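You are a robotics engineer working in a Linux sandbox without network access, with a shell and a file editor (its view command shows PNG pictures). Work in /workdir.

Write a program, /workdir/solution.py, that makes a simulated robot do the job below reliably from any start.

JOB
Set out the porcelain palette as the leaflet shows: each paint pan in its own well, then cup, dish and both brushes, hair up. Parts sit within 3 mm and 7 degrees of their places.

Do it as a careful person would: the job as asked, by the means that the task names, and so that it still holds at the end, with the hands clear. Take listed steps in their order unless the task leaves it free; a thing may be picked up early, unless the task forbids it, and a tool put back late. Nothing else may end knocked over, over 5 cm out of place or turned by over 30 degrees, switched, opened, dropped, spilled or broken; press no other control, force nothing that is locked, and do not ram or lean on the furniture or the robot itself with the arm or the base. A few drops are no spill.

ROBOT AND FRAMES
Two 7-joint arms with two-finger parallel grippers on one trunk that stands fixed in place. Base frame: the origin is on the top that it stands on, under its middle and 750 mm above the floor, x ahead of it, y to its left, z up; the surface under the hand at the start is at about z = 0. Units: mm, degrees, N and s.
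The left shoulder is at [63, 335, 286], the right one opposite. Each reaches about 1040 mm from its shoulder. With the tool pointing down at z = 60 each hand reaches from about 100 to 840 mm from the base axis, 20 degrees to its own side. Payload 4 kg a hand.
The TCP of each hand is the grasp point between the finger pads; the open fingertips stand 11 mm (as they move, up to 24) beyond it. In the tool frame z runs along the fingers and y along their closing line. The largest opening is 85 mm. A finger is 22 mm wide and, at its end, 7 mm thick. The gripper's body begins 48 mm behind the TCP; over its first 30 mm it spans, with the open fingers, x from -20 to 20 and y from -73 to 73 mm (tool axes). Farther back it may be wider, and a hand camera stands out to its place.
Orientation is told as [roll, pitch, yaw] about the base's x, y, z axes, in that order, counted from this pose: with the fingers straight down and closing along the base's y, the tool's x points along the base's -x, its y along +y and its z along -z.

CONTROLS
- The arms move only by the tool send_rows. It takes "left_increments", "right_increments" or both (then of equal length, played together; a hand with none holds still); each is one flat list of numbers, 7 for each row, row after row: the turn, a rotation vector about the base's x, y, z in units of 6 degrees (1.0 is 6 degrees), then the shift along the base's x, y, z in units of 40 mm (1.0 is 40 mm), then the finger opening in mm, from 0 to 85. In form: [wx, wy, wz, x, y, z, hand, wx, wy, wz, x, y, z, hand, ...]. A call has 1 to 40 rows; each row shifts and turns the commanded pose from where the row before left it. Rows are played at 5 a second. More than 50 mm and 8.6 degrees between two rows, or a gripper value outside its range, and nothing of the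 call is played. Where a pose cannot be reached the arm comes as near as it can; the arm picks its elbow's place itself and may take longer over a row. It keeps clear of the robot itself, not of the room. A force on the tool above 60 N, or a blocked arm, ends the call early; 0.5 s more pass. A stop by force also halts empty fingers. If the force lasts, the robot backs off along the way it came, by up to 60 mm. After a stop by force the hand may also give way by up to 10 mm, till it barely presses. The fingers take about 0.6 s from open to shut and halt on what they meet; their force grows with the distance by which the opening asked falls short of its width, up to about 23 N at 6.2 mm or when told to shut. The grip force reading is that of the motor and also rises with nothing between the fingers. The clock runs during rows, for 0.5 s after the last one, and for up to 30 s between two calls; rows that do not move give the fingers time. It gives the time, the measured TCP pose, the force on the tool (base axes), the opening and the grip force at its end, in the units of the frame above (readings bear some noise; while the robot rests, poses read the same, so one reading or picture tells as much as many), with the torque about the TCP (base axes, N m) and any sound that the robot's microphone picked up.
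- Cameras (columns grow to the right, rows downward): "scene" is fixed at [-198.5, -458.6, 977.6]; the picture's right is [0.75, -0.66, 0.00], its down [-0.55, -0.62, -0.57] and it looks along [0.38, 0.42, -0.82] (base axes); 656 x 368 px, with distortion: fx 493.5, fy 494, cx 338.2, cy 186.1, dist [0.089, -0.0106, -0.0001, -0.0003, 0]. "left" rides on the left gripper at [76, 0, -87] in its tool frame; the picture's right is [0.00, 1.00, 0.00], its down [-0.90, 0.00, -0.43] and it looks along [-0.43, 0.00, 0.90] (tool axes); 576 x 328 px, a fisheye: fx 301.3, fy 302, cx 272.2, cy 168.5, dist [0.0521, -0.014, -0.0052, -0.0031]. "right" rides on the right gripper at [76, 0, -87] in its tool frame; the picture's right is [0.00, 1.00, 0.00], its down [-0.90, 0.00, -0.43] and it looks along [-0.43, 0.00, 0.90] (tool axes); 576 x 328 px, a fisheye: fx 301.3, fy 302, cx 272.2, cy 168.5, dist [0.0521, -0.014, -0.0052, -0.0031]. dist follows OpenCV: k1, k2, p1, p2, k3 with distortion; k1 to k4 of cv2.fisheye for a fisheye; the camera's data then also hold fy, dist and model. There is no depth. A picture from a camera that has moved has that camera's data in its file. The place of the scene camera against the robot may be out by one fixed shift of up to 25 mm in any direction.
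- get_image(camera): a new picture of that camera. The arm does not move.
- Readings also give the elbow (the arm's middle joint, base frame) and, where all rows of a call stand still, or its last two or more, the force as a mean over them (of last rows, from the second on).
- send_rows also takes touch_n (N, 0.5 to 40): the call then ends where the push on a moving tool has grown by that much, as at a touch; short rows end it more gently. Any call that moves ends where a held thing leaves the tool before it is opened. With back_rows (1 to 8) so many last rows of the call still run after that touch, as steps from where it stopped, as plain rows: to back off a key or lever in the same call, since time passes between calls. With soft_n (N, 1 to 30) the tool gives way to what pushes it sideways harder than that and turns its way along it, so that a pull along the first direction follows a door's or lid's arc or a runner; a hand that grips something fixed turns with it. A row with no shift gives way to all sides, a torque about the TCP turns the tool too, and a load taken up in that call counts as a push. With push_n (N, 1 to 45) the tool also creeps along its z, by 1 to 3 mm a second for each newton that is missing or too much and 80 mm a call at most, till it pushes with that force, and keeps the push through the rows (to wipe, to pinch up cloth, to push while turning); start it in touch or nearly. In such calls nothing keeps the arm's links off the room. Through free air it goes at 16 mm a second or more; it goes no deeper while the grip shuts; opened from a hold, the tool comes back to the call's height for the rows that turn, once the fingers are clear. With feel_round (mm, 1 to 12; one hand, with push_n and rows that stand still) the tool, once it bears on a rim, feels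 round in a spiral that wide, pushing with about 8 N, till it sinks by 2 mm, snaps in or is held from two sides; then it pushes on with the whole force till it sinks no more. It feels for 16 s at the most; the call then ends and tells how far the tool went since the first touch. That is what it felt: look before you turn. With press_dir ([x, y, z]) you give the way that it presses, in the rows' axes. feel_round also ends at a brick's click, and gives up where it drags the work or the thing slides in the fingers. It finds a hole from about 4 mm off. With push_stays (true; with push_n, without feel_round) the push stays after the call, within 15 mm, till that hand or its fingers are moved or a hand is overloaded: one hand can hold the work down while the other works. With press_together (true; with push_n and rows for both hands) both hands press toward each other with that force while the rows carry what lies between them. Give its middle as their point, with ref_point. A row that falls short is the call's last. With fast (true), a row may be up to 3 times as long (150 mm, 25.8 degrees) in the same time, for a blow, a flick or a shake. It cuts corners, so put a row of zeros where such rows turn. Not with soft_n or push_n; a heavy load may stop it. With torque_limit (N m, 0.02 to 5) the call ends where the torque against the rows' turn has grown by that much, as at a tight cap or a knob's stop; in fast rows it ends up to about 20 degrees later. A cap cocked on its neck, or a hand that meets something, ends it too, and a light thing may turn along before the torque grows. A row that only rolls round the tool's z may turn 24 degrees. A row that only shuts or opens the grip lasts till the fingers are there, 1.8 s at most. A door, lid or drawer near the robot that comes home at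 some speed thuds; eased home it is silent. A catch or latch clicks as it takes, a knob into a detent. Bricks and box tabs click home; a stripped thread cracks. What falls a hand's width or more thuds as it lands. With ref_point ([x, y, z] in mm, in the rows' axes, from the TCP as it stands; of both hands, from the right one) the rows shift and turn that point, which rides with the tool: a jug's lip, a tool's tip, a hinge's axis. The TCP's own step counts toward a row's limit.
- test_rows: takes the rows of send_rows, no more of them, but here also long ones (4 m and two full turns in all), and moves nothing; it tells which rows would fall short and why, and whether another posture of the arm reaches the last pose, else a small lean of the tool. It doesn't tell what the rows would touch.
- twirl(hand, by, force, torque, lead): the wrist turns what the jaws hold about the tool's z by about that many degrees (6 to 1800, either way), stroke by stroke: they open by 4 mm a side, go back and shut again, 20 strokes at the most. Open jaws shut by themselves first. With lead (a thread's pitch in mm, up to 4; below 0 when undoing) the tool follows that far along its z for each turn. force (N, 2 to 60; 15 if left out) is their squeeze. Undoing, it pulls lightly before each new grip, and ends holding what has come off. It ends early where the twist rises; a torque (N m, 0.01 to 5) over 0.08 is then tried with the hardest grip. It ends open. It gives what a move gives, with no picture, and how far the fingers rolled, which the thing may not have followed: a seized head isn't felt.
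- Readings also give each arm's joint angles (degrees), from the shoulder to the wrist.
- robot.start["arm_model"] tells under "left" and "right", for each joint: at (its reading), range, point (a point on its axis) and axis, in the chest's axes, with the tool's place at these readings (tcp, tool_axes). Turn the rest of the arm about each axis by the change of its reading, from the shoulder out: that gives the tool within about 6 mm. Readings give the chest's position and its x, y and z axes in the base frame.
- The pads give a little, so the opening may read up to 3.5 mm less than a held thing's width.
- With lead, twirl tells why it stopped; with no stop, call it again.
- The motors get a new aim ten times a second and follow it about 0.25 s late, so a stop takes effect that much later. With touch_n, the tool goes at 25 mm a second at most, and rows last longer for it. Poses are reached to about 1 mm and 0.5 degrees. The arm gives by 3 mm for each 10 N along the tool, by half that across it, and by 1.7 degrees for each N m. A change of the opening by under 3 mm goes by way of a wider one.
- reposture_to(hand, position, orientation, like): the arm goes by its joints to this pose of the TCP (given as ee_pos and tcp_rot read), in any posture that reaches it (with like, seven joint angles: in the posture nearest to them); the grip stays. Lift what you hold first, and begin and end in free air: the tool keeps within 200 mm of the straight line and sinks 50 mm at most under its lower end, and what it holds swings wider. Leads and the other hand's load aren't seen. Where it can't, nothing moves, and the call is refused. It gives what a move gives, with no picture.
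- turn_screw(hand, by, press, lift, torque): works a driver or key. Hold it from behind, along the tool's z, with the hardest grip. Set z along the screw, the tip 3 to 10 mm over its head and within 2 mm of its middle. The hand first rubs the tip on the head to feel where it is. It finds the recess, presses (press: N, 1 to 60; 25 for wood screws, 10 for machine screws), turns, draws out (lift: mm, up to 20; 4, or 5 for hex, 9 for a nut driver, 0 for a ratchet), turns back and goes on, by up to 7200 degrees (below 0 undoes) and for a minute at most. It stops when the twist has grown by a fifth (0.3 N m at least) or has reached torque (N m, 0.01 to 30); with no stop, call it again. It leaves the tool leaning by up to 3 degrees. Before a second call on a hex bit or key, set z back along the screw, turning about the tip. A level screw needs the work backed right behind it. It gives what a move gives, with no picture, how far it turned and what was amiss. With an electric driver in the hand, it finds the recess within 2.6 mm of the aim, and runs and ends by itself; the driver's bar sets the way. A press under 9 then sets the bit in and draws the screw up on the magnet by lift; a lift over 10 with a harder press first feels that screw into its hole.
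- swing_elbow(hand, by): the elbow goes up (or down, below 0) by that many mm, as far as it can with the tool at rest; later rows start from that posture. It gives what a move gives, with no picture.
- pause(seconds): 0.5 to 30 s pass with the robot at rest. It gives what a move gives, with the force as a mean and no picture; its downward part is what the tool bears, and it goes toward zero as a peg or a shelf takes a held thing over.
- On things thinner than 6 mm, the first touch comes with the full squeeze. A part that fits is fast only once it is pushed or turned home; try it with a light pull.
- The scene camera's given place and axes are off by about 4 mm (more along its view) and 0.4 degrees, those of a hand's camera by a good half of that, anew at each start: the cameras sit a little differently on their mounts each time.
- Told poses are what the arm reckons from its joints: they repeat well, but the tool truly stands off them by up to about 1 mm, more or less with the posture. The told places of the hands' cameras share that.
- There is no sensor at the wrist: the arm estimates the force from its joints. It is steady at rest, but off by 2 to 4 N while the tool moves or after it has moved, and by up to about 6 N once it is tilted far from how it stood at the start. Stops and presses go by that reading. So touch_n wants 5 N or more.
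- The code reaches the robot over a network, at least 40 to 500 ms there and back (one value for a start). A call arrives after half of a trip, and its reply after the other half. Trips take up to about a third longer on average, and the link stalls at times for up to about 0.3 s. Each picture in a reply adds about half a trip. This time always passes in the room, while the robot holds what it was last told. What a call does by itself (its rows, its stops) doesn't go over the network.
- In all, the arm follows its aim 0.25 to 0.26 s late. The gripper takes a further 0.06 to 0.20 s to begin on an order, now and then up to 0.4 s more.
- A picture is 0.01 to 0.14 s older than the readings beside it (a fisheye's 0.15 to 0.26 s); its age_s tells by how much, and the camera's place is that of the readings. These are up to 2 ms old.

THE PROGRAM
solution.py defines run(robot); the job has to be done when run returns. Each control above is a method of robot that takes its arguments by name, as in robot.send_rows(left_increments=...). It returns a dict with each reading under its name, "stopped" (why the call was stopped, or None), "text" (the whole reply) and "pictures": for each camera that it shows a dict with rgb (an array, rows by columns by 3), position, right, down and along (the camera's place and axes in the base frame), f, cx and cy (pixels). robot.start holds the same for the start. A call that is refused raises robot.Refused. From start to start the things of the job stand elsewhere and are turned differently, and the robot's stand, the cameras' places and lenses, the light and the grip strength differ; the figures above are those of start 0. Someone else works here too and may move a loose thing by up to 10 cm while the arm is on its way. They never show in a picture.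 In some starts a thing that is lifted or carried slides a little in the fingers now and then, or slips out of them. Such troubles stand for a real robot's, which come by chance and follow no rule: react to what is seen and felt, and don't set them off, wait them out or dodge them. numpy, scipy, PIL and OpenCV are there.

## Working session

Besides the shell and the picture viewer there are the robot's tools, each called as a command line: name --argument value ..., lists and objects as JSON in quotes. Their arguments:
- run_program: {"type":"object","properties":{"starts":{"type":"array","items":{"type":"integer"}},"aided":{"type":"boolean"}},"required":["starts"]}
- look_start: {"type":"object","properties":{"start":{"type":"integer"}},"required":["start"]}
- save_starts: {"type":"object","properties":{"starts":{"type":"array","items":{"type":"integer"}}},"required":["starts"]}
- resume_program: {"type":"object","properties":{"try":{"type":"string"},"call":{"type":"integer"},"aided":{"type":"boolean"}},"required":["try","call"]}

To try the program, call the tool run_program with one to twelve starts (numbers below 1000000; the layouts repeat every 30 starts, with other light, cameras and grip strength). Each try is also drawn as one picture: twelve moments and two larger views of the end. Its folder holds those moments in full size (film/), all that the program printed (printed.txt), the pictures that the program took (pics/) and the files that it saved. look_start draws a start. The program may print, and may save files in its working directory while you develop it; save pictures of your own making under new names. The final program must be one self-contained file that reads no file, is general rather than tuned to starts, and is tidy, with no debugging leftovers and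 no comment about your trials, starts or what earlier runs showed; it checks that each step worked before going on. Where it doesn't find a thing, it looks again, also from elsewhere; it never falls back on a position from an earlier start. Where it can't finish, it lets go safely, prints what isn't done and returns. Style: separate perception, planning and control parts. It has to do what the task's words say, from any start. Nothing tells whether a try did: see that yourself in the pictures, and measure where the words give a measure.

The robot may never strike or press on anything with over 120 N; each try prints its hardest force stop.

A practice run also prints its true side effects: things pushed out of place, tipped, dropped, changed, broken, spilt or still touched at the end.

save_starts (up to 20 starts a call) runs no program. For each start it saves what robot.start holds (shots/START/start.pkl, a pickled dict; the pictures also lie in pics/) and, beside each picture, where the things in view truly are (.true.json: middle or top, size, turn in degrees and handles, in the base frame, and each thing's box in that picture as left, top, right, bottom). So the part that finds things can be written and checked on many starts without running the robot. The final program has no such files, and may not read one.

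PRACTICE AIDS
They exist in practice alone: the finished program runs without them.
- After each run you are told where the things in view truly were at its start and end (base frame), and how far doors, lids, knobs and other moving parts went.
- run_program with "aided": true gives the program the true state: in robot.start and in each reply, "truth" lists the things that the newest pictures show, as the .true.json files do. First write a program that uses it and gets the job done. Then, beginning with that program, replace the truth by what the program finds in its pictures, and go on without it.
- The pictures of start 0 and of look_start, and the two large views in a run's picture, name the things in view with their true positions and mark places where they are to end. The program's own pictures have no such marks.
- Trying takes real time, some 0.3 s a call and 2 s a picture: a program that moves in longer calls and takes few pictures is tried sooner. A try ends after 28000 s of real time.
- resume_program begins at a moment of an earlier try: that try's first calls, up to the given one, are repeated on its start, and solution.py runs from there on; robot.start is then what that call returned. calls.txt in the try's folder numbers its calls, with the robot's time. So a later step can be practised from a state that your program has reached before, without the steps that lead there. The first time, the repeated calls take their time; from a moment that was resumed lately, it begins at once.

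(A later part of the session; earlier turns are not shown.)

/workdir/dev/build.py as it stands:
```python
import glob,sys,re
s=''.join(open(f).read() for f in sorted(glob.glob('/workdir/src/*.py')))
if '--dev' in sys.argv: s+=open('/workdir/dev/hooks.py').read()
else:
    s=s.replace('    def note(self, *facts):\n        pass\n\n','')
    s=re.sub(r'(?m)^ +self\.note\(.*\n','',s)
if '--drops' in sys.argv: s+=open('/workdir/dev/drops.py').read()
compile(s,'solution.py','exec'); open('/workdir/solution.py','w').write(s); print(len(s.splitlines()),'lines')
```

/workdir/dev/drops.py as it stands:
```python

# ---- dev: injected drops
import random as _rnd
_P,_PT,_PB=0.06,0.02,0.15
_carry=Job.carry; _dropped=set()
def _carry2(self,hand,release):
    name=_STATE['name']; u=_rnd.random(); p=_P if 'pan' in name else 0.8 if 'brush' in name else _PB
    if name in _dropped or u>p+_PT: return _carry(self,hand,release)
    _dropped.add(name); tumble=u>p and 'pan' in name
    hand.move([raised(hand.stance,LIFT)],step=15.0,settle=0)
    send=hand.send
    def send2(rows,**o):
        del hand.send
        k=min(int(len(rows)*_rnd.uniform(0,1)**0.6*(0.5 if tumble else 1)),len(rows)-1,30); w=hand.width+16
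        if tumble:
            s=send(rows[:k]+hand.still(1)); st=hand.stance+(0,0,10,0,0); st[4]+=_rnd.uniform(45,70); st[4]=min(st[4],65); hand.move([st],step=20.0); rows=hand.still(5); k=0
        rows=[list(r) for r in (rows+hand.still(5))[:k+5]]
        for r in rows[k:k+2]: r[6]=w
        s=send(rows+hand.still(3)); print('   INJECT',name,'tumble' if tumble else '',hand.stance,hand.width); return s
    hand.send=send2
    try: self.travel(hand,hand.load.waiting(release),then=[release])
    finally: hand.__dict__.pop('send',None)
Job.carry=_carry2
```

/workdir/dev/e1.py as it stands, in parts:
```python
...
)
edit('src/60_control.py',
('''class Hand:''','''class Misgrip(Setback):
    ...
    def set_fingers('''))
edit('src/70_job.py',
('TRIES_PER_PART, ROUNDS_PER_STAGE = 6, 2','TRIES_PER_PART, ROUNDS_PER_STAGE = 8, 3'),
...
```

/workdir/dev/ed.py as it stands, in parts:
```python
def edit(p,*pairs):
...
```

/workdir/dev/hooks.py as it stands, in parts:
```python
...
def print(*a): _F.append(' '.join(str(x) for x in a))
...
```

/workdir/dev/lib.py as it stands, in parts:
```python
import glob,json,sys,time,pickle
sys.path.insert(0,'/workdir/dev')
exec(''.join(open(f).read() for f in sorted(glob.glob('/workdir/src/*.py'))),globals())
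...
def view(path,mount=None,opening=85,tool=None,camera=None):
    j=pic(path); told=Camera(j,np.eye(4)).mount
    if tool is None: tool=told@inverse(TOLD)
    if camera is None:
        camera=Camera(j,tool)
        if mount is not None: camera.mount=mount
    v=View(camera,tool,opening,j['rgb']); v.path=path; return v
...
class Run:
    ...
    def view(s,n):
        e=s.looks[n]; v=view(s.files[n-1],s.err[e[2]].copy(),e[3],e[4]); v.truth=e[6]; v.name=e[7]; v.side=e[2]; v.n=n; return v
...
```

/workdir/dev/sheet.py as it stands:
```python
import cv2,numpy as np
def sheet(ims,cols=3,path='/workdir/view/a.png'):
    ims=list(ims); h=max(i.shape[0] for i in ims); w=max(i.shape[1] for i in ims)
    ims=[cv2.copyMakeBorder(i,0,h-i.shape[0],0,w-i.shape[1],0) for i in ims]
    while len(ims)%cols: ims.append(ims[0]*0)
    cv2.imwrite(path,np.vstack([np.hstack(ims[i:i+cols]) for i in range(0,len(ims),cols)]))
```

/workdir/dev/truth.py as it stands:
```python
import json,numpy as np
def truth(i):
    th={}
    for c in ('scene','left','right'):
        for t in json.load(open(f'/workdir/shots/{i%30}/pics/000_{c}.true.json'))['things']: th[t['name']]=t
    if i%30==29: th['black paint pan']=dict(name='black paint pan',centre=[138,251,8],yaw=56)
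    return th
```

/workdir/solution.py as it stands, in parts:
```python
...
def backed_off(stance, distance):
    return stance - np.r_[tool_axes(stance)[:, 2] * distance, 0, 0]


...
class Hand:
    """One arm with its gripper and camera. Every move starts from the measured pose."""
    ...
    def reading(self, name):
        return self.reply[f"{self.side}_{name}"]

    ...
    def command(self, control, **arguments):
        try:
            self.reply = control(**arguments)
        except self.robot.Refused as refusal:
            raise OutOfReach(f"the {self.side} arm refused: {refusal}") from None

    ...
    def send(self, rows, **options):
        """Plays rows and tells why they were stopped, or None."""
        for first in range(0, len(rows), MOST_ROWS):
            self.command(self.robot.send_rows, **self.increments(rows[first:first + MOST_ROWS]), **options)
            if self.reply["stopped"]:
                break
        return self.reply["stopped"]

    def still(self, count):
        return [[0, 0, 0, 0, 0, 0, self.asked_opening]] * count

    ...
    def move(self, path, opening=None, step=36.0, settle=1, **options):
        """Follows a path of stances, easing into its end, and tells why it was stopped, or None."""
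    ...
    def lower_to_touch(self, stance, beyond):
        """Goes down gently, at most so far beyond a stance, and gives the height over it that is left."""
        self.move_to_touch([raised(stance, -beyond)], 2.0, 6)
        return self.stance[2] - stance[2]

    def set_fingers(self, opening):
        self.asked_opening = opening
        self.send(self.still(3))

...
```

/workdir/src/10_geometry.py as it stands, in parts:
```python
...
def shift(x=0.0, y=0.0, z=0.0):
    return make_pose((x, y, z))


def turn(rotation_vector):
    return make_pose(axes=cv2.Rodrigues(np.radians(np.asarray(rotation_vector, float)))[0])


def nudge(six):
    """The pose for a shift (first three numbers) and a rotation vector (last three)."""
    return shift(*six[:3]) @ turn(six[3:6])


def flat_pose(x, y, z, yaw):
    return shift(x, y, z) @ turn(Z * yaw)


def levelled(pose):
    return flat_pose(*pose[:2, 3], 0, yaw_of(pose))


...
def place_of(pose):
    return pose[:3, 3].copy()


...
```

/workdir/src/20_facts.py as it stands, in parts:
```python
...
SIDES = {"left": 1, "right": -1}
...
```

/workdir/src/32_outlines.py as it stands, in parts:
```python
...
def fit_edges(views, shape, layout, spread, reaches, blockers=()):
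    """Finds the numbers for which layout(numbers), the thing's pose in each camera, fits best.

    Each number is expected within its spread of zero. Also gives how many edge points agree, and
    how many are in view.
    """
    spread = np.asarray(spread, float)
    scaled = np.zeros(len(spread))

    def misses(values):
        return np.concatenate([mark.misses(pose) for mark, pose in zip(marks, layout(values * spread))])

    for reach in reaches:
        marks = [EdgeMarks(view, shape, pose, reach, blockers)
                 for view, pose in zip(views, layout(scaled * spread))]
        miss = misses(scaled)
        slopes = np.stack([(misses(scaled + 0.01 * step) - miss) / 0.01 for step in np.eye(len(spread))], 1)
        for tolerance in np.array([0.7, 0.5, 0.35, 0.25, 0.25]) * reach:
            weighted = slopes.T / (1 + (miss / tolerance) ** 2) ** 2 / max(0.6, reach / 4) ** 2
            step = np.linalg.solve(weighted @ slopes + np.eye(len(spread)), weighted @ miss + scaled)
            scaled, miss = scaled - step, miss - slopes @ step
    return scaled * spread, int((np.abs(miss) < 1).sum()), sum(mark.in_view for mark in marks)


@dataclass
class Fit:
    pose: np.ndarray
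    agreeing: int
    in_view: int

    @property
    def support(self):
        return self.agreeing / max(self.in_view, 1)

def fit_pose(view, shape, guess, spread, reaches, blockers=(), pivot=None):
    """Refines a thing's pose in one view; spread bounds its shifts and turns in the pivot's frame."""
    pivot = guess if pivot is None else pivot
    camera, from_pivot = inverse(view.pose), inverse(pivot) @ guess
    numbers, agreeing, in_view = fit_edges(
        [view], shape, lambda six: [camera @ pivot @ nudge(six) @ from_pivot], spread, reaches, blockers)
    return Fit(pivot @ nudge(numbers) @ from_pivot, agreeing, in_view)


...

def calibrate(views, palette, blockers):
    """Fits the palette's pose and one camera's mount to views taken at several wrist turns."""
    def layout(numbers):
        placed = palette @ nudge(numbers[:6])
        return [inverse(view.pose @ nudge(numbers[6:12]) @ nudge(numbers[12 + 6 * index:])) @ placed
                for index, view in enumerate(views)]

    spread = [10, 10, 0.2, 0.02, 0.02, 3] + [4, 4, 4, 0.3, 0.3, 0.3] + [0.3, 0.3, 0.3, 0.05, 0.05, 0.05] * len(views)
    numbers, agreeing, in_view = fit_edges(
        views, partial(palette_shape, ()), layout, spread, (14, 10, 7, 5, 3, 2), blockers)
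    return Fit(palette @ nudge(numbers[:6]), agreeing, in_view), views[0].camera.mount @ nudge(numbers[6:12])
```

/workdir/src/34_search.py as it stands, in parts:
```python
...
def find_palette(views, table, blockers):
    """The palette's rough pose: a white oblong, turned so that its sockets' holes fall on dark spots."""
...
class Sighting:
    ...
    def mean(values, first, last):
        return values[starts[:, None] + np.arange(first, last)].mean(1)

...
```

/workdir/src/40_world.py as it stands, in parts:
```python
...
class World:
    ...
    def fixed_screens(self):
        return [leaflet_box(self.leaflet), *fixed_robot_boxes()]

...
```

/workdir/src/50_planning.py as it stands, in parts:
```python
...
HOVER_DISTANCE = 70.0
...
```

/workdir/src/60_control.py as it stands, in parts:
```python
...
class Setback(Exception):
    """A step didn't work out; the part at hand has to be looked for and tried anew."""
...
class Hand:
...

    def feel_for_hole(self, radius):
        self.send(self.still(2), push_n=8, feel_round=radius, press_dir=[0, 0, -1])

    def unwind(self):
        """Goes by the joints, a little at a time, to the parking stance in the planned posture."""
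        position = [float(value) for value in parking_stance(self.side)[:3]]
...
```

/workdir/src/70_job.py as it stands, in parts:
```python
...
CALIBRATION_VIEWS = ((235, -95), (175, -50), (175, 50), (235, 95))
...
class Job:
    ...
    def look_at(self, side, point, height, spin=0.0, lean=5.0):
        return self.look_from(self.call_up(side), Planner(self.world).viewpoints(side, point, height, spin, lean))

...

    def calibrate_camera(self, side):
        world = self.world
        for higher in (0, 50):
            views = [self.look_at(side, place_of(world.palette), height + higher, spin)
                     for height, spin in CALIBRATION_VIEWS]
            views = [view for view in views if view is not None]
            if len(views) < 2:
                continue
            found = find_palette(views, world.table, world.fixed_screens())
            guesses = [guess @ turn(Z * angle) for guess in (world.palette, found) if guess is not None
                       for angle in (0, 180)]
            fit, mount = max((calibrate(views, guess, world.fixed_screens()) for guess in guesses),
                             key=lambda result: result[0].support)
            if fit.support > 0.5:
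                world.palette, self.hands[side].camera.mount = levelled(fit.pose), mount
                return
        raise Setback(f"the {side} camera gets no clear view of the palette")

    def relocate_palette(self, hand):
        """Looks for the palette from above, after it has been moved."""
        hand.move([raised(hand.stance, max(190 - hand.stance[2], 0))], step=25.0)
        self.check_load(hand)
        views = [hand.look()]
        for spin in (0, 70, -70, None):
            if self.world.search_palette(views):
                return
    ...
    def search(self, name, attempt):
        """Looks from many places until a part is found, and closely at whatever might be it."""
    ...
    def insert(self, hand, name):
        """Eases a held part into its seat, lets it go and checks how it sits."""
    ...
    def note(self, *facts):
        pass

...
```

```bash
cd /workdir && cat > dev/t_x.py <<'EOF'
from lib import *
import re,os
for d in sorted(glob.glob('/workdir/runs/01[3-7]_start*')):
    L=open(d+'/log.txt').read().splitlines(); r=None
    for i,l in enumerate(L):
        if l.startswith('   felt'):
            nxt=L[i+1:i+4]
            m1=re.search(r'over seat pic (\d+)',nxt[0]); m2=re.search(r'placed pic (\d+)',' '.join(nxt))
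            if not(m1 and m2): print(os.path.basename(d),l[:60],'|',nxt[0][:70]); continue
            r=r or Run(os.path.basename(d))
            a,b=r.looks[int(m1[1])],r.looks[int(m2[1])]
            exp=a[4]@shift(z=-HOVER_DISTANCE)
            print(os.path.basename(d),a[7][:6],l[7:45],'None' if l.endswith('None') else 'stop',(b[4]-exp)[:3,3],'|',L[i-1][:45])
EOF
cd dev && python3 t_x.py
```

```text
013_start33 orange  [ 0.56 -1.22  0.5  -0.7   0.01] None None [ 1.23 -3.2  -7.79] |    again [-0.04 -0.12  5.7  -0.2   0.11]
013_start33 ochre   [-0.8   0.45 -1.4  -0.12 -0.06] stopp stop [-0.63 -0.32 -0.3 ] |    again [ 1.1  -0.35  5.    0.18 -0.06]
013_start33    felt [-0.06  1.   23.49  1.2   0.31] None | red brush: it doesn't go into its seat
013_start36 green   [ 1.38 -1.07  0.7  -0.3  -0.04] None None [ 1.47 -5.2  -6.59] |    again [ 0.58 -0.07  5.9   0.2  -0.24]
013_start41    felt [-4.99  4.63 -8.98 -0.17 -0.5 ] stopped in row 2 (ri | red brush: it doesn't go into its seat
013_start45 teal p  [ 0.21 -1.23  1.2   0.38  0.11] stopp stop [0.23 1.99 0.02] |    again [-0.09  0.27  5.5  -0.32  0.01]
013_start45    felt [-1.68 -0.13 -0.6   0.18  0.31] stopped in row 2 (ri |    over seat pic 104 w 20.7 d [0.   0.02 0.03] [ 0.  0. -0.] 8 18 true
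013_start45 brown   [-0.25 -1.64 -0.4  -0.58  0.34] stopp stop [ 0.85  0.44 -0.4 ] |    again [ 0.45 -0.14  6.   -0.28  0.44]
014_start66 green   [ 0.21 -1.    1.1   0.15  0.77] stopp stop [-0.25  1.43  0.12] |    again [ 0.51 -0.    5.8  -0.36  0.07]
014_start69    felt [-0.   -2.43  4.   -0.04 -0.03] None | purple pan: it doesn't go into its seat
014_start71    felt [-0.58 -1.7  -1.15 -0.18  0.21] stopped in row 2 (ri |    placed pic 85 (array([ 2.09,  3.31, 89.3 ]), 2)
015_start73 yellow  [-0.38  0.21  0.5  -0.02  0.2 ] stopp stop [-0.29  0.51 -0.08] |    again [ 0.32  0.01  6.2  -0.39 -0.2 ]
015_start73 red pa  [0.13 0.52 0.8  0.15 0.4 ] stopped in stop [-0.58 -0.46  0.  ] |    again [ 0.13  0.12  6.5   0.04 -0.1 ]
015_start74 cup  [ 2.55 -0.21  0.   -0.4   0.8 ] stopp stop [-0.29 -0.16  0.11] |    again [0.05 0.39 6.3  0.   0.  ]
015_start78 cup  [ 1.86  2.45 -0.47  2.5   0.49] stopp stop [-0.67 -0.31  0.57] |    again [ 0.26  0.25  6.73  0.4  -0.21]
015_start81 green   [ 0.11 -0.11  0.3  -1.01  0.28] None None [ 0.4  0.5 -3.4] |    again [ 0.11  0.49  5.6   0.19 -0.02]
016_start84 yellow  [ 0.2  -1.4   0.7   0.07 -0.69] None None [ 0.09 -0.7  -1.3 ] |    again [ 0.2   0.3   6.1  -0.34  0.31]
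016_start84 grey p  [-1.48 -0.9   0.6  -0.01  0.23] None None [-5.17 -3.73 -4.88] |    again [-0.08  0.2   5.9  -0.31 -0.17]
017_start91 ochre   [ 0.35  0.37  1.1  -0.29  0.16] stopp stop [ 0.51 -0.72 -0.3 ] |    again [ 0.55 -0.03  6.4   0.01 -0.04]
017_start93 pink p  [-0.1  -1.72 -0.8   0.35 -0.3 ] stopp stop [0.38 0.22 0.3 ] |    again [-0.5   0.28  5.8   0.15 -0.  ]
017_start93 purple  [ 0.91 -0.75  0.7   0.39  0.07] stopp stop [-0.13 -0.35 -0.22] |    again [ 0.01  0.45  7.3  -0.08  0.27]
017_start93 blue p  [-0.74 -2.42 -0.3   1.07  0.04] stopp stop [-0.09  0.67  0.2 ] |    again [-0.64  0.48  6.   -0.13  0.04]
017_start93 teal p  [-0.45 -4.06 -0.3   0.79  0.11] None None [ 0.89 -8.37 -7.58] |    again [-0.55 -1.06  4.5   0.08 -0.19]
017_start93 green   [-0.08 -2.26 -0.4   0.7   0.29] None None [-1.26 -6.37 -6.29] |    again [-0.28 -1.06  4.3  -0.11  0.19]
017_start93 green   [-0.69 -1.88 -0.7  -0.11 -0.13] stopp stop [-0.32  1.05  0.1 ] |    again [ 0.11  0.52  6.   -0.11 -0.13]
017_start93 dish  [ 0.83  0.8   0.    0.74 -0.03] stopp stop [-0.16 -0.25 -0.5 ] |    again [ 0.03  0.7   6.1  -0.06 -0.13]
017_start93    felt [-3.24 -1.62 -0.64 -0.26  1.7 ] stopped in row 2 (ri |    placed pic 112 (array([-0.46,  1.52, 89.3 ]), 1)
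017_start93    felt [-0.97 -5.02  0.02  0.    0.55] stopped in row 2 (ri |    placed pic 116 None
017_start95 green   [-0.27  0.03  1.1   0.08  0.77] stopp stop [ 0.05  0.73 -0.39] |    again [ 0.73  0.13  6.3   0.38 -0.23]
```

```bash
cd /workdir && python3 dev/build.py && cat >> solution.py <<'EOF'


def run(robot):
    np.set_printoptions(suppress=True, precision=1)
    hand = Hand(robot, "right"); hand.asked_opening = 0.0
    def show(t): print(t, hand.stance, "F", hand.reading("contact_force"), hand.reply["stopped"], hand.width)
    show("start")
    try:
        hand.command(robot.swing_elbow, hand="right", by=3); show("swing")
    except Exception as e: print(e)
    hand.set_fingers(30.0); show("open")
    s = hand.stance
    hand.move([backed_off(s, 12), backed_off(s, 70)], step=20.0); show("off"); print(hand.stance - backed_off(s, 70))
    print([(t["centre"], t["tilt"]) for t in robot.get_image(camera="right")["truth"] if "teal" in t["name"]])
EOF
```

```text
2279 lines
```

resume_program --try "017_start93" --call 202 --aided true

```text
start 93: the program ran to its end; ended at 359 s after 5 calls; force stops 0; side effects: none; picture: runs/020_start93/film.png
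truly, at the start (base frame, mm): porcelain palette middle [388.0, 62.0, 23.0], turned -91.0 degrees; yellow paint pan middle [264.0, -421.0, 8.0], turned -7.0 degrees; orange paint pan middle [223.0, 62.0, 8.0], turned 54.0 degrees; red paint pan middle [302.0, -147.0, 8.0], turned 118.0 degrees; pink paint pan middle [252.0, 164.0, 8.0], turned -9.0 degrees; purple paint pan middle [138.0, 327.0, 8.0], turned -95.0 degrees; blue paint pan middle [384.0, -198.0, 8.0], turned 154.0 degrees; teal paint pan middle [227.0, -22.0, 8.0], turned -50.0 degrees; green paint pan middle [456.0, -293.0, 8.0], turned 105.0 degrees; ochre paint pan middle [464.0, -125.0, 8.0], turned 108.0 degrees; brown paint pan middle [182.0, -113.0, 8.0], turned -173.0 degrees; grey paint pan middle [412.0, 320.0, 8.0], turned -68.0 degrees; black paint pan middle [546.0, 248.0, 8.0], turned 31.0 degrees; water cup middle [450.0, 384.0, 25.0], turned -71.0 degrees; mixing dish middle [187.0, 217.0, 10.0], turned -108.0 degrees; red mop brush middle [262.0, -311.0, 20.0], turned -95.0 degrees
truly, at the end (base frame, mm): porcelain palette middle [394.0, 148.0, 23.0], turned -91.0 degrees; yellow paint pan middle [387.0, 250.0, 17.0], turned -92.0 degrees; orange paint pan middle [387.0, 210.0, 17.0], turned 89.0 degrees; red paint pan middle [386.0, 168.0, 17.0], turned 89.0 degrees; pink paint pan middle [385.0, 127.0, 17.0], turned -91.0 degrees; purple paint pan middle [385.0, 87.0, 17.0], turned -91.0 degrees; blue paint pan middle [384.0, 45.0, 17.0], turned 90.0 degrees; teal paint pan middle [336.0, 252.0, 20.0], turned -90.0 degrees; green paint pan middle [456.0, -293.0, 8.0], turned 105.0 degrees; ochre paint pan middle [464.0, -125.0, 8.0], turned 108.0 degrees; brown paint pan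 middle [182.0, -113.0, 8.0], turned -173.0 degrees; grey paint pan middle [412.0, 320.0, 8.0], turned -68.0 degrees; black paint pan middle [546.0, 248.0, 8.0], turned 31.0 degrees; water cup middle [450.0, 384.0, 25.0], turned -71.0 degrees; mixing dish middle [187.0, 217.0, 10.0], turned -108.0 degrees; red mop brush middle [262.0, -311.0, 20.0], turned -95.0 degrees
start [334.9 250.2  41.9  -0.7   0.3] F [0.2, 14.9, 5.1] None 20.9
swing [334.9 250.1  41.9  -0.7   0.3] F [0.3, 14.7, 5.3] None 20.9
open [334.9 250.4  42.   -0.7   0.3] F [-0.3, 2.8, -0.1] None 29.5
off [335.1 239.8 103.6  -0.8   0.3] F [-2.0, -0.2, 0.2] None 30.0
[  0.6 -10.6  -8.4  -0.1   0. ]
[([336.0, 252.0, 20.0], 23)]
```

```bash
cd /workdir && python3 dev/build.py && cat >> solution.py <<'EOF'


def run(robot):
    np.set_printoptions(suppress=True, precision=1)
    hand = Hand(robot, "right"); hand.asked_opening = 0.0
    def show(t): print(t, hand.stance, "F", hand.reading("contact_force"), hand.reply["stopped"], hand.width, hand.reply["time_s"])
    show("start")
    hand.send(hand.still(3), push_n=3, press_dir=[0, 0, -1]); show("push")
    hand.set_fingers(30.0); show("open")
    s = hand.stance
    hand.move([backed_off(s, 12), backed_off(s, 70)], step=20.0); show("off"); print(hand.stance - backed_off(s, 70))
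    print([(t["centre"], t["tilt"]) for t in robot.get_image(camera="right")["truth"] if "teal" in t["name"]])
EOF
```

```text
2279 lines
```

resume_program --try "017_start93" --call 202 --aided true

```text
start 93: the program ran to its end; ended at 359 s after 5 calls; force stops 0; side effects: none; picture: runs/021_start93/film.png
truly, at the start (base frame, mm): porcelain palette middle [388.0, 62.0, 23.0], turned -91.0 degrees; yellow paint pan middle [264.0, -421.0, 8.0], turned -7.0 degrees; orange paint pan middle [223.0, 62.0, 8.0], turned 54.0 degrees; red paint pan middle [302.0, -147.0, 8.0], turned 118.0 degrees; pink paint pan middle [252.0, 164.0, 8.0], turned -9.0 degrees; purple paint pan middle [138.0, 327.0, 8.0], turned -95.0 degrees; blue paint pan middle [384.0, -198.0, 8.0], turned 154.0 degrees; teal paint pan middle [227.0, -22.0, 8.0], turned -50.0 degrees; green paint pan middle [456.0, -293.0, 8.0], turned 105.0 degrees; ochre paint pan middle [464.0, -125.0, 8.0], turned 108.0 degrees; brown paint pan middle [182.0, -113.0, 8.0], turned -173.0 degrees; grey paint pan middle [412.0, 320.0, 8.0], turned -68.0 degrees; black paint pan middle [546.0, 248.0, 8.0], turned 31.0 degrees; water cup middle [450.0, 384.0, 25.0], turned -71.0 degrees; mixing dish middle [187.0, 217.0, 10.0], turned -108.0 degrees; red mop brush middle [262.0, -311.0, 20.0], turned -95.0 degrees
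truly, at the end (base frame, mm): porcelain palette middle [394.0, 147.0, 23.0], turned -90.0 degrees; yellow paint pan middle [386.0, 249.0, 17.0], turned -92.0 degrees; orange paint pan middle [386.0, 209.0, 17.0], turned 89.0 degrees; red paint pan middle [386.0, 167.0, 17.0], turned 89.0 degrees; pink paint pan middle [385.0, 126.0, 17.0], turned -91.0 degrees; purple paint pan middle [385.0, 86.0, 17.0], turned -91.0 degrees; blue paint pan middle [384.0, 44.0, 17.0], turned 90.0 degrees; teal paint pan middle [336.0, 250.0, 20.0], turned -90.0 degrees; green paint pan middle [456.0, -293.0, 8.0], turned 105.0 degrees; ochre paint pan middle [464.0, -125.0, 8.0], turned 108.0 degrees; brown paint pan middle [182.0, -113.0, 8.0], turned -173.0 degrees; grey paint pan middle [412.0, 320.0, 8.0], turned -68.0 degrees; black paint pan middle [546.0, 248.0, 8.0], turned 31.0 degrees; water cup middle [450.0, 384.0, 25.0], turned -71.0 degrees; mixing dish middle [187.0, 217.0, 10.0], turned -108.0 degrees; red mop brush middle [262.0, -311.0, 20.0], turned -95.0 degrees
start [334.9 250.2  41.9  -0.7   0.3] F [0.2, 14.9, 5.1] None 20.9 354.2
push [334.6 249.2  42.   -0.6   0.2] F [-0.1, 14.9, 3.5] None 20.9 355.6
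open [334.7 249.4  42.   -0.7   0.2] F [-0.4, 3.6, -0.4] None 29.5 357.4
off [335.4 240.2 106.3  -0.6   0.1] F [-2.0, 0.4, 0.2] None 30.0 359.2
[ 0.9 -9.2 -5.7  0.1 -0.1]
[([336.0, 250.0, 20.0], 21)]
```

```bash
cd /workdir && python3 dev/build.py && cat >> solution.py <<'EOF'


def run(robot):
    np.set_printoptions(suppress=True, precision=1)
    hand = Hand(robot, "right"); hand.asked_opening = 0.0
    def show(t): print(t, hand.stance, "F", hand.reading("contact_force"), hand.reply["stopped"], hand.width, hand.reply["time_s"])
    show("start")
    hand.lower_to_touch(hand.stance, 6); show("touch")
    hand.set_fingers(30.0); show("open")
    s = hand.stance
    hand.move([backed_off(s, 12), backed_off(s, 70)], step=20.0); show("off"); print(hand.stance - backed_off(s, 70))
    print([(t["centre"], t["tilt"]) for t in robot.get_image(camera="right")["truth"] if "teal" in t["name"]])
EOF
```

```text
2279 lines
```

resume_program --try "017_start93" --call 202 --aided true

```text
start 93: the program ran to its end; ended at 359 s after 5 calls; force stops 0; side effects: none; picture: runs/022_start93/film.png
truly, at the start (base frame, mm): porcelain palette middle [388.0, 62.0, 23.0], turned -91.0 degrees; yellow paint pan middle [264.0, -421.0, 8.0], turned -7.0 degrees; orange paint pan middle [223.0, 62.0, 8.0], turned 54.0 degrees; red paint pan middle [302.0, -147.0, 8.0], turned 118.0 degrees; pink paint pan middle [252.0, 164.0, 8.0], turned -9.0 degrees; purple paint pan middle [138.0, 327.0, 8.0], turned -95.0 degrees; blue paint pan middle [384.0, -198.0, 8.0], turned 154.0 degrees; teal paint pan middle [227.0, -22.0, 8.0], turned -50.0 degrees; green paint pan middle [456.0, -293.0, 8.0], turned 105.0 degrees; ochre paint pan middle [464.0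, -125.0, 8.0], turned 108.0 degrees; brown paint pan middle [182.0, -113.0, 8.0], turned -173.0 degrees; grey paint pan middle [412.0, 320.0, 8.0], turned -68.0 degrees; black paint pan middle [546.0, 248.0, 8.0], turned 31.0 degrees; water cup middle [450.0, 384.0, 25.0], turned -71.0 degrees; mixing dish middle [187.0, 217.0, 10.0], turned -108.0 degrees; red mop brush middle [262.0, -311.0, 20.0], turned -95.0 degrees
truly, at the end (base frame, mm): porcelain palette middle [394.0, 148.0, 23.0], turned -91.0 degrees; yellow paint pan middle [387.0, 250.0, 17.0], turned -92.0 degrees; orange paint pan middle [387.0, 210.0, 17.0], turned 89.0 degrees; red paint pan middle [386.0, 168.0, 17.0], turned 89.0 degrees; pink paint pan middle [385.0, 127.0, 17.0], turned -91.0 degrees; purple paint pan middle [385.0, 87.0, 17.0], turned -91.0 degrees; blue paint pan middle [384.0, 45.0, 17.0], turned 90.0 degrees; teal paint pan middle [336.0, 251.0, 17.0], turned -91.0 degrees; green paint pan middle [456.0, -293.0, 8.0], turned 105.0 degrees; ochre paint pan middle [464.0, -125.0, 8.0], turned 108.0 degrees; brown paint pan middle [182.0, -113.0, 8.0], turned -173.0 degrees; grey paint pan middle [412.0, 320.0, 8.0], turned -68.0 degrees; black paint pan middle [546.0, 248.0, 8.0], turned 31.0 degrees; water cup middle [450.0, 384.0, 25.0], turned -71.0 degrees; mixing dish middle [187.0, 217.0, 10.0], turned -108.0 degrees; red mop brush middle [262.0, -311.0, 20.0], turned -95.0 degrees
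start [334.9 250.2  41.9  -0.7   0.3] F [0.2, 14.9, 5.1] None 20.9 354.2
touch [335.  251.1  41.9  -0.6   0.1] F [0.0, 1.5, -0.2] stopped in row 4 (right hand): the force on the tool changed by as much as was asked; the commanded pose now lies on the row's line, as far along as the tool got 20.9 355.7
open [335.1 251.1  41.9  -0.6   0.1] F [-0.1, 1.8, -0.7] None 29.5 357.1
off [335.  250.8 112.   -0.6  -0.1] F [-3.0, -0.5, 0.1] None 30.0 359.0
[ 0.  -0.3  0.1 -0.  -0.2]
[([336.0, 251.0, 17.0], 0)]
```

```bash
cd /workdir && cat dev/ed.py && cat > /tmp/e.py <<'EOF'
import sys; sys.path.insert(0,'/workdir/dev')
from ed import edit
edit('src/60_control.py',('''    def feel_for_hole(self, radius):
        self.send(self.still(2), push_n=8, feel_round=radius, press_dir=[0, 0, -1])
''','''    def feel_for_hole(self, radius):
        """Feels round for a hole. If the time for that runs out the arm is left strained, which a touch eases."""
        if not self.send(self.still(2), push_n=8, feel_round=radius, press_dir=[0, 0, -1]):
            self.lower_to_touch(self.stance, 6)
'''))
edit('src/32_outlines.py',
('''    Each number is expected within its spread of zero. Also gives how many edge points agree, and
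    how many are in view.
''','''    Each number is expected within its spread of zero. Also gives, for each view, how many edge
    points agree and how many are in view.
'''),
('''    return scaled * spread, int((np.abs(miss) < 1).sum()), sum(mark.in_view for mark in marks)
''','''    agreeing = np.split(np.abs(miss) < 1, np.cumsum([len(mark.points) for mark in marks])[:-1])
    return scaled * spread, [(int(agrees.sum()), mark.in_view) for agrees, mark in zip(agreeing, marks)]
'''),
('''    numbers, agreeing, in_view = fit_edges(
        [view], shape, lambda six: [camera @ pivot @ nudge(six) @ from_pivot], spread, reaches, blockers)
    return Fit(pivot @ nudge(numbers) @ from_pivot, agreeing, in_view)
''','''    numbers, [counts] = fit_edges(
        [view], shape, lambda six: [camera @ pivot @ nudge(six) @ from_pivot], spread, reaches, blockers)
    return Fit(pivot @ nudge(numbers) @ from_pivot, *counts)
'''),
('''def calibrate(views, palette, blockers):
''','''@dataclass
class Calibration:
    palette: np.ndarray
    mount: np.ndarray
    supports: np.ndarray  # for each view, the share of the palette's edges that agree


def calibrate(views, palette, blockers):
'''),
('''    numbers, agreeing, in_view = fit_edges(
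        views, partial(palette_shape, ()), layout, spread, (14, 10, 7, 5, 3, 2), blockers)
    return Fit(palette @ nudge(numbers[:6]), agreeing, in_view), views[0].camera.mount @ nudge(numbers[6:12])
''','''    numbers, counts = fit_edges(views, partial(palette_shape, ()), layout, spread, (14, 10, 7, 5, 3, 2), blockers)
    return Calibration(levelled(palette @ nudge(numbers[:6])), views[0].camera.mount @ nudge(numbers[6:12]),
                       np.array([agreeing / max(in_view, 1) for agreeing, in_view in counts]))
'''))
edit('src/70_job.py',(('    def calibrate_camera(self, side):','''        raise Setback(f"the {side} camera gets no clear view of the palette")
'''),'''    def calibrate_camera(self, side):
        """Fits a camera's mount to views of the palette, which are taken anew unless they all agree."""
        world, mount, agreement = self.world, None, 0.4
        for higher in (0, 25, 50):
            views = [self.look_at(side, place_of(world.palette), height + higher, spin)
                     for height, spin in CALIBRATION_VIEWS]
            views = [view for view in views if view is not None]
            if len(views) < 2:
                continue
            found = find_palette(views, world.table, world.fixed_screens())
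            guesses = [guess @ turn(Z * angle) for guess in (world.palette, found) if guess is not None
                       for angle in (0, 180)]
            result = max((calibrate(views, guess, world.fixed_screens()) for guess in guesses),
                         key=lambda result: result.supports.mean())
            self.note("supports", result.supports)
            if result.supports.mean() > 0.5:
                world.palette = result.palette
            if result.supports.min() > agreement:
                mount, agreement = result.mount, result.supports.min()
            if agreement > 0.7:
                break
        if mount is None:
            raise Setback(f"the {side} camera gets no clear view of the palette")
        self.hands[side].camera.mount = mount
'''))
EOF
python3 /tmp/e.py; sed -n '/def calibrate_camera/,/def relocate_palette/p' src/70_job.py; cat src/30_pictures.py | sed -n 1,110p
```

```text
def edit(p,*pairs):
    p='/workdir/'+p; s=open(p).read()
    for a,b in pairs:
        if isinstance(a,tuple):
            i=s.index(a[0]); j=s.index(a[1],i) if a[1] else len(s); s=s[:i]+b+s[j:]
        else:
            assert s.count(a)==1,(p,a,s.count(a)); s=s.replace(a,b)
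    open(p,'w').write(s)
    def calibrate_camera(self, side):
        """Fits a camera's mount to views of the palette, which are taken anew unless they all agree."""
        world, mount, agreement = self.world, None, 0.4
        for higher in (0, 25, 50):
            views = [self.look_at(side, place_of(world.palette), height + higher, spin)
                     for height, spin in CALIBRATION_VIEWS]
            views = [view for view in views if view is not None]
            if len(views) < 2:
                continue
            found = find_palette(views, world.table, world.fixed_screens())
            guesses = [guess @ turn(Z * angle) for guess in (world.palette, found) if guess is not None
                       for angle in (0, 180)]
            result = max((calibrate(views, guess, world.fixed_screens()) for guess in guesses),
                         key=lambda result: result.supports.mean())
            self.note("supports", result.supports)
            if result.supports.mean() > 0.5:
                world.palette = result.palette
            if result.supports.min() > agreement:
                mount, agreement = result.mount, result.supports.min()
            if agreement > 0.7:
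                break
        if mount is None:
            raise Setback(f"the {side} camera gets no clear view of the palette")
        self.hands[side].camera.mount = mount
        raise Setback(f"the {side} camera gets no clear view of the palette")

    def relocate_palette(self, hand):
# ----------------------------------------------------------------------------
# Perception: pictures and colours
# ----------------------------------------------------------------------------

OVEREXPOSED = 240.0


class Camera:
    """A hand's fisheye camera: its lens, and its mount as a pose in the tool's frame."""

    def __init__(self, picture, tool):
        self.size = np.array(picture["rgb"].shape[1::-1])
        self.focal = np.array([picture["f"], picture["fy"]], float)
        self.middle = np.array([picture["cx"], picture["cy"]], float)
        self.bend = np.r_[np.asarray(picture["dist"], float)[::-1], 1.0]
        axes = np.array([picture[key] for key in ("right", "down", "along")], float).T
        self.mount = inverse(tool) @ make_pose(picture["position"], Rotation.from_matrix(axes).as_matrix())

    def pixels(self, points):
        """The pixels of points given in the camera's frame."""
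        radius = np.hypot(points[..., 0], points[..., 1]) + 1e-9
        angle = np.arctan2(radius, points[..., 2])
        capped = np.minimum(angle, 1.2)
        scale = angle * np.polyval(self.bend, capped * capped) / radius
        return self.middle + self.focal * points[..., :2] * scale[..., None]


class View:
    """What a camera has before it with the tool at a pose; without a picture, a view in prospect."""

    def __init__(self, camera, tool, opening, rgb=None):
        self.camera, self.tool = camera, tool
        self.fingers = finger_boxes(tool, opening)
        self.rgb = None if rgb is None else np.asarray(rgb, np.float32)

    @property
    def pose(self):
        return self.tool @ self.camera.mount

    @property
    def eye(self):
        return place_of(self.pose)

    def project(self, points):
        return self.camera.pixels(carry(inverse(self.pose), points))

    def sample(self, pixels):
        grid = np.asarray(pixels, np.float32).reshape(-1, pixels.shape[-2], 2)
        colours = cv2.remap(self.rgb, grid, None, cv2.INTER_LINEAR, borderMode=cv2.BORDER_REPLICATE)
        return colours.reshape(pixels.shape[:-1] + (3,))

    def colours(self, points):
        return self.sample(self.project(points))

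    def frames(self, points):
        pixels = self.project(points)
        return ((pixels > 4) & (pixels < self.camera.size - 5)).all(-1)

    def sees(self, points, blockers=()):
        seen, eye = self.frames(points), self.eye
        for box in [*self.fingers, *blockers]:
            seen[seen] = ~box.hides(eye, points[seen])
        return seen

    def table_colour(self, points=None):
        """The table's colour in this view, near some points or anywhere."""
        colours = self.rgb[::4, ::4] if points is None else self.colours(points)[self.frames(points)]
        bare = colours[is_table(colours)]
        return np.median(bare, 0) if len(bare) else np.array(TABLE_RGB, float)

    def slant(self, point):
        """The angle between the vertical and the line of sight to a point."""
        return angle_between(self.eye - point, Z)


def is_table(rgb):
    red, green, blue = np.moveaxis(rgb, -1, 0)
    return (red > 1.15 * green) & (red < 2.3 * green) & (np.abs(green - blue) < 0.55 * (red - green))


def is_white(rgb):
    red, green, blue = np.moveaxis(rgb, -1, 0)
    return (green > 0.86 * red) & (green > 120) & (blue > 0.75 * green) & (red > 0.86 * blue)


def is_wood(rgb):
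    red, green, blue = np.moveaxis(rgb, -1, 0)
    return (red >= green) & (green - blue > 0.55 * (red - green)) & (blue < 0.85 * green)


def is_bluish(rgb):
    return rgb[..., 2] > 1.03 * rgb[..., 0]


def is_pale(rgb):
    return (rgb[..., 1] > 0.92 * rgb[..., 0]) & (rgb[..., 1] > 0.92 * rgb[..., 2])


def is_scarlet(rgb):
    red, green, blue = np.moveaxis(rgb, -1, 0)
    return (red > 1.85 * green) & (red > 1.85 * blue) & (red > 70)


def is_black(rgb):
    return (rgb.max(-1) < 135) & (rgb[..., 0] < 1.35 * rgb[..., 1] + 6)


def light_on(table):
    """The factors by which the light that gives the table that colour tints other things."""
    cast = np.asarray(table, float) / TABLE_RGB
```

```bash
cd /workdir && python3 - <<'EOF'
import sys; sys.path.insert(0,'/workdir/dev')
from ed import edit
edit('src/70_job.py',('''        self.hands[side].camera.mount = mount
        raise Setback(f"the {side} camera gets no clear view of the palette")
''','''        self.hands[side].camera.mount = mount
'''))
EOF
cat > dev/t_x.py <<'EOF'
from lib import *
import os
def one(d):
    r=Run(d); W=World(*r.room); out=[]
    for side in SIDES:
        ns=[n for n,e in r.looks.items() if e[2]==side and e[7] is None and n>10][:4]
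        V=[r.view(n) for n in ns]; cam=V[0].camera; cam.mount=r.looks[ns[0]][5].copy()
        for v in V: v.camera=cam
        t=[t for t in V[-1].truth if 'palette' in t['name']]
        if not t: continue
        g=flat_pose(*t[0]['centre'][:2],0,t[0]['yaw'])
        c=calibrate(V,g,W.fixed_screens()); out.append((ns,c.supports))
    return d,out
if __name__=='__main__':
    from multiprocessing import Pool
    ds=[os.path.basename(d) for d in sorted(glob.glob('/workdir/runs/01[4-7]_start*'))]
    for d,o in Pool(2).map(one,ds,1): print(d,*[f'{n[0]} {s}' for n,s in o])
EOF
cd dev && time python3 t_x.py
```

```text
014_start60 15 [0.98 0.97 0.94 0.93] 11 [0.91 0.96 0.99 0.94]
014_start61 15 [0.99 0.95 0.94 0.99] 11 [0.92 0.96 0.98 0.88]
014_start62 15 [0.92 0.92 0.93 0.94] 11 [0.85 0.91 0.88 0.91]
014_start63 15 [0.92 0.92 0.84 0.86] 11 [0.91 0.93 0.95 0.92]
014_start64 15 [0.95 0.95 0.98 0.98] 11 [0.93 0.86 0.93 0.97]
014_start65 15 [0.93 0.93 0.92 0.95] 11 [0.89 0.95 0.97 0.97]
014_start66 15 [0.93 0.88 0.91 0.9 ] 11 [0.79 0.82 0.9  0.7 ]
014_start67 15 [0.98 0.91 0.97 0.97] 11 [0.88 0.89 0.96 0.93]
014_start68 15 [0.93 0.94 0.94 0.95] 11 [0.98 0.96 0.96 0.94]
014_start69 15 [0.95 0.97 0.94 0.91] 11 [0.85 0.88 0.94 0.91]
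014_start70 15 [0.85 0.93 0.96 0.93] 11 [0.97 0.95 0.97 0.97]
014_start71 15 [0.97 0.93 0.97 0.99] 11 [1.   0.98 0.94 0.96]
015_start72 15 [0.97 0.96 0.97 0.94] 11 [0.98 0.98 0.96 0.98]
015_start73 15 [0.82 0.99 1.   0.8 ] 11 [0.99 0.93 0.85 0.99]
015_start74 15 [0.96 0.92 0.91 0.94] 11 [0.9  0.93 0.92 0.94]
015_start75 15 [0.93 0.97 0.97 0.99] 11 [0.91 0.89 0.96 0.84]
015_start76 15 [0.9  0.87 0.85 0.91] 11 [0.94 0.95 0.95 0.95]
015_start77 15 [0.92 0.9  0.91 0.93] 11 [0.84 0.88 0.96 0.95]
015_start78 15 [0.93 0.96 0.94 0.98] 11 [0.94 0.93 0.95 0.89]
015_start79 15 [0.93 0.94 0.93 0.98] 11 [0.96 0.91 0.96 0.94]
015_start80 15 [0.95 0.97 0.88 0.99] 11 [0.95 0.93 0.95 0.95]
015_start81 15 [0.94 0.95 0.87 0.95] 11 [0.93 0.94 0.97 0.96]
015_start82 15 [0.93 0.93 0.89 0.9 ] 11 [0.07 0.8  0.94 0.96]
015_start92 15 [0.93 0.93 0.9  0.95] 11 [0.93 0.92 0.94 0.94]
016_start83 15 [0.97 0.97 0.94 0.98] 11 [0.94 0.93 0.97 0.94]
016_start84 15 [0.95 0.98 0.93 0.98] 11 [0.93 0.94 0.95 0.92]
016_start85 15 [0.93 0.91 0.93 0.84] 11 [0.96 0.95 0.97 0.95]
016_start86 15 [0.91 0.93 0.84 0.96] 11 [0.92 0.81 0.94 0.9 ]
016_start87 15 [0.89 0.94 0.97 0.95] 11 [0.99 0.99 0.96 0.9 ]
016_start88 15 [0.95 0.94 0.94 0.97] 11 [0.96 0.9  0.94 0.75]
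016_start89 15 [0.97 0.99 0.92 0.9 ] 11 [0.9  0.88 0.95 0.9 ]
016_start90 15 [0.98 0.95 0.94 0.98] 11 [0.95 0.98 0.99 0.92]
017_start91 15 [0.98 0.96 0.92 0.99] 11 [0.96 0.96 0.96 0.97]
017_start93 15 [0.93 0.95 0.96 0.95] 11 [0.47 0.91 0.93 0.89]
017_start94 15 [0.96 0.96 0.98 0.97] 11 [0.85 0.83 0.92 0.89]
017_start95 15 [0.89 0.93 0.92 0.91] 11 [0.05 0.86 0.97 0.97]
017_start96 19 [0.94 0.9  0.96 0.99] 11 [0.13 0.92 0.95 0.97]
017_start97 15 [0.9  0.94 0.93 0.9 ] 11 [0.98 0.93 0.95 0.93]
real	0m38.707s
user	1m16.351s
sys	0m0.302s
```

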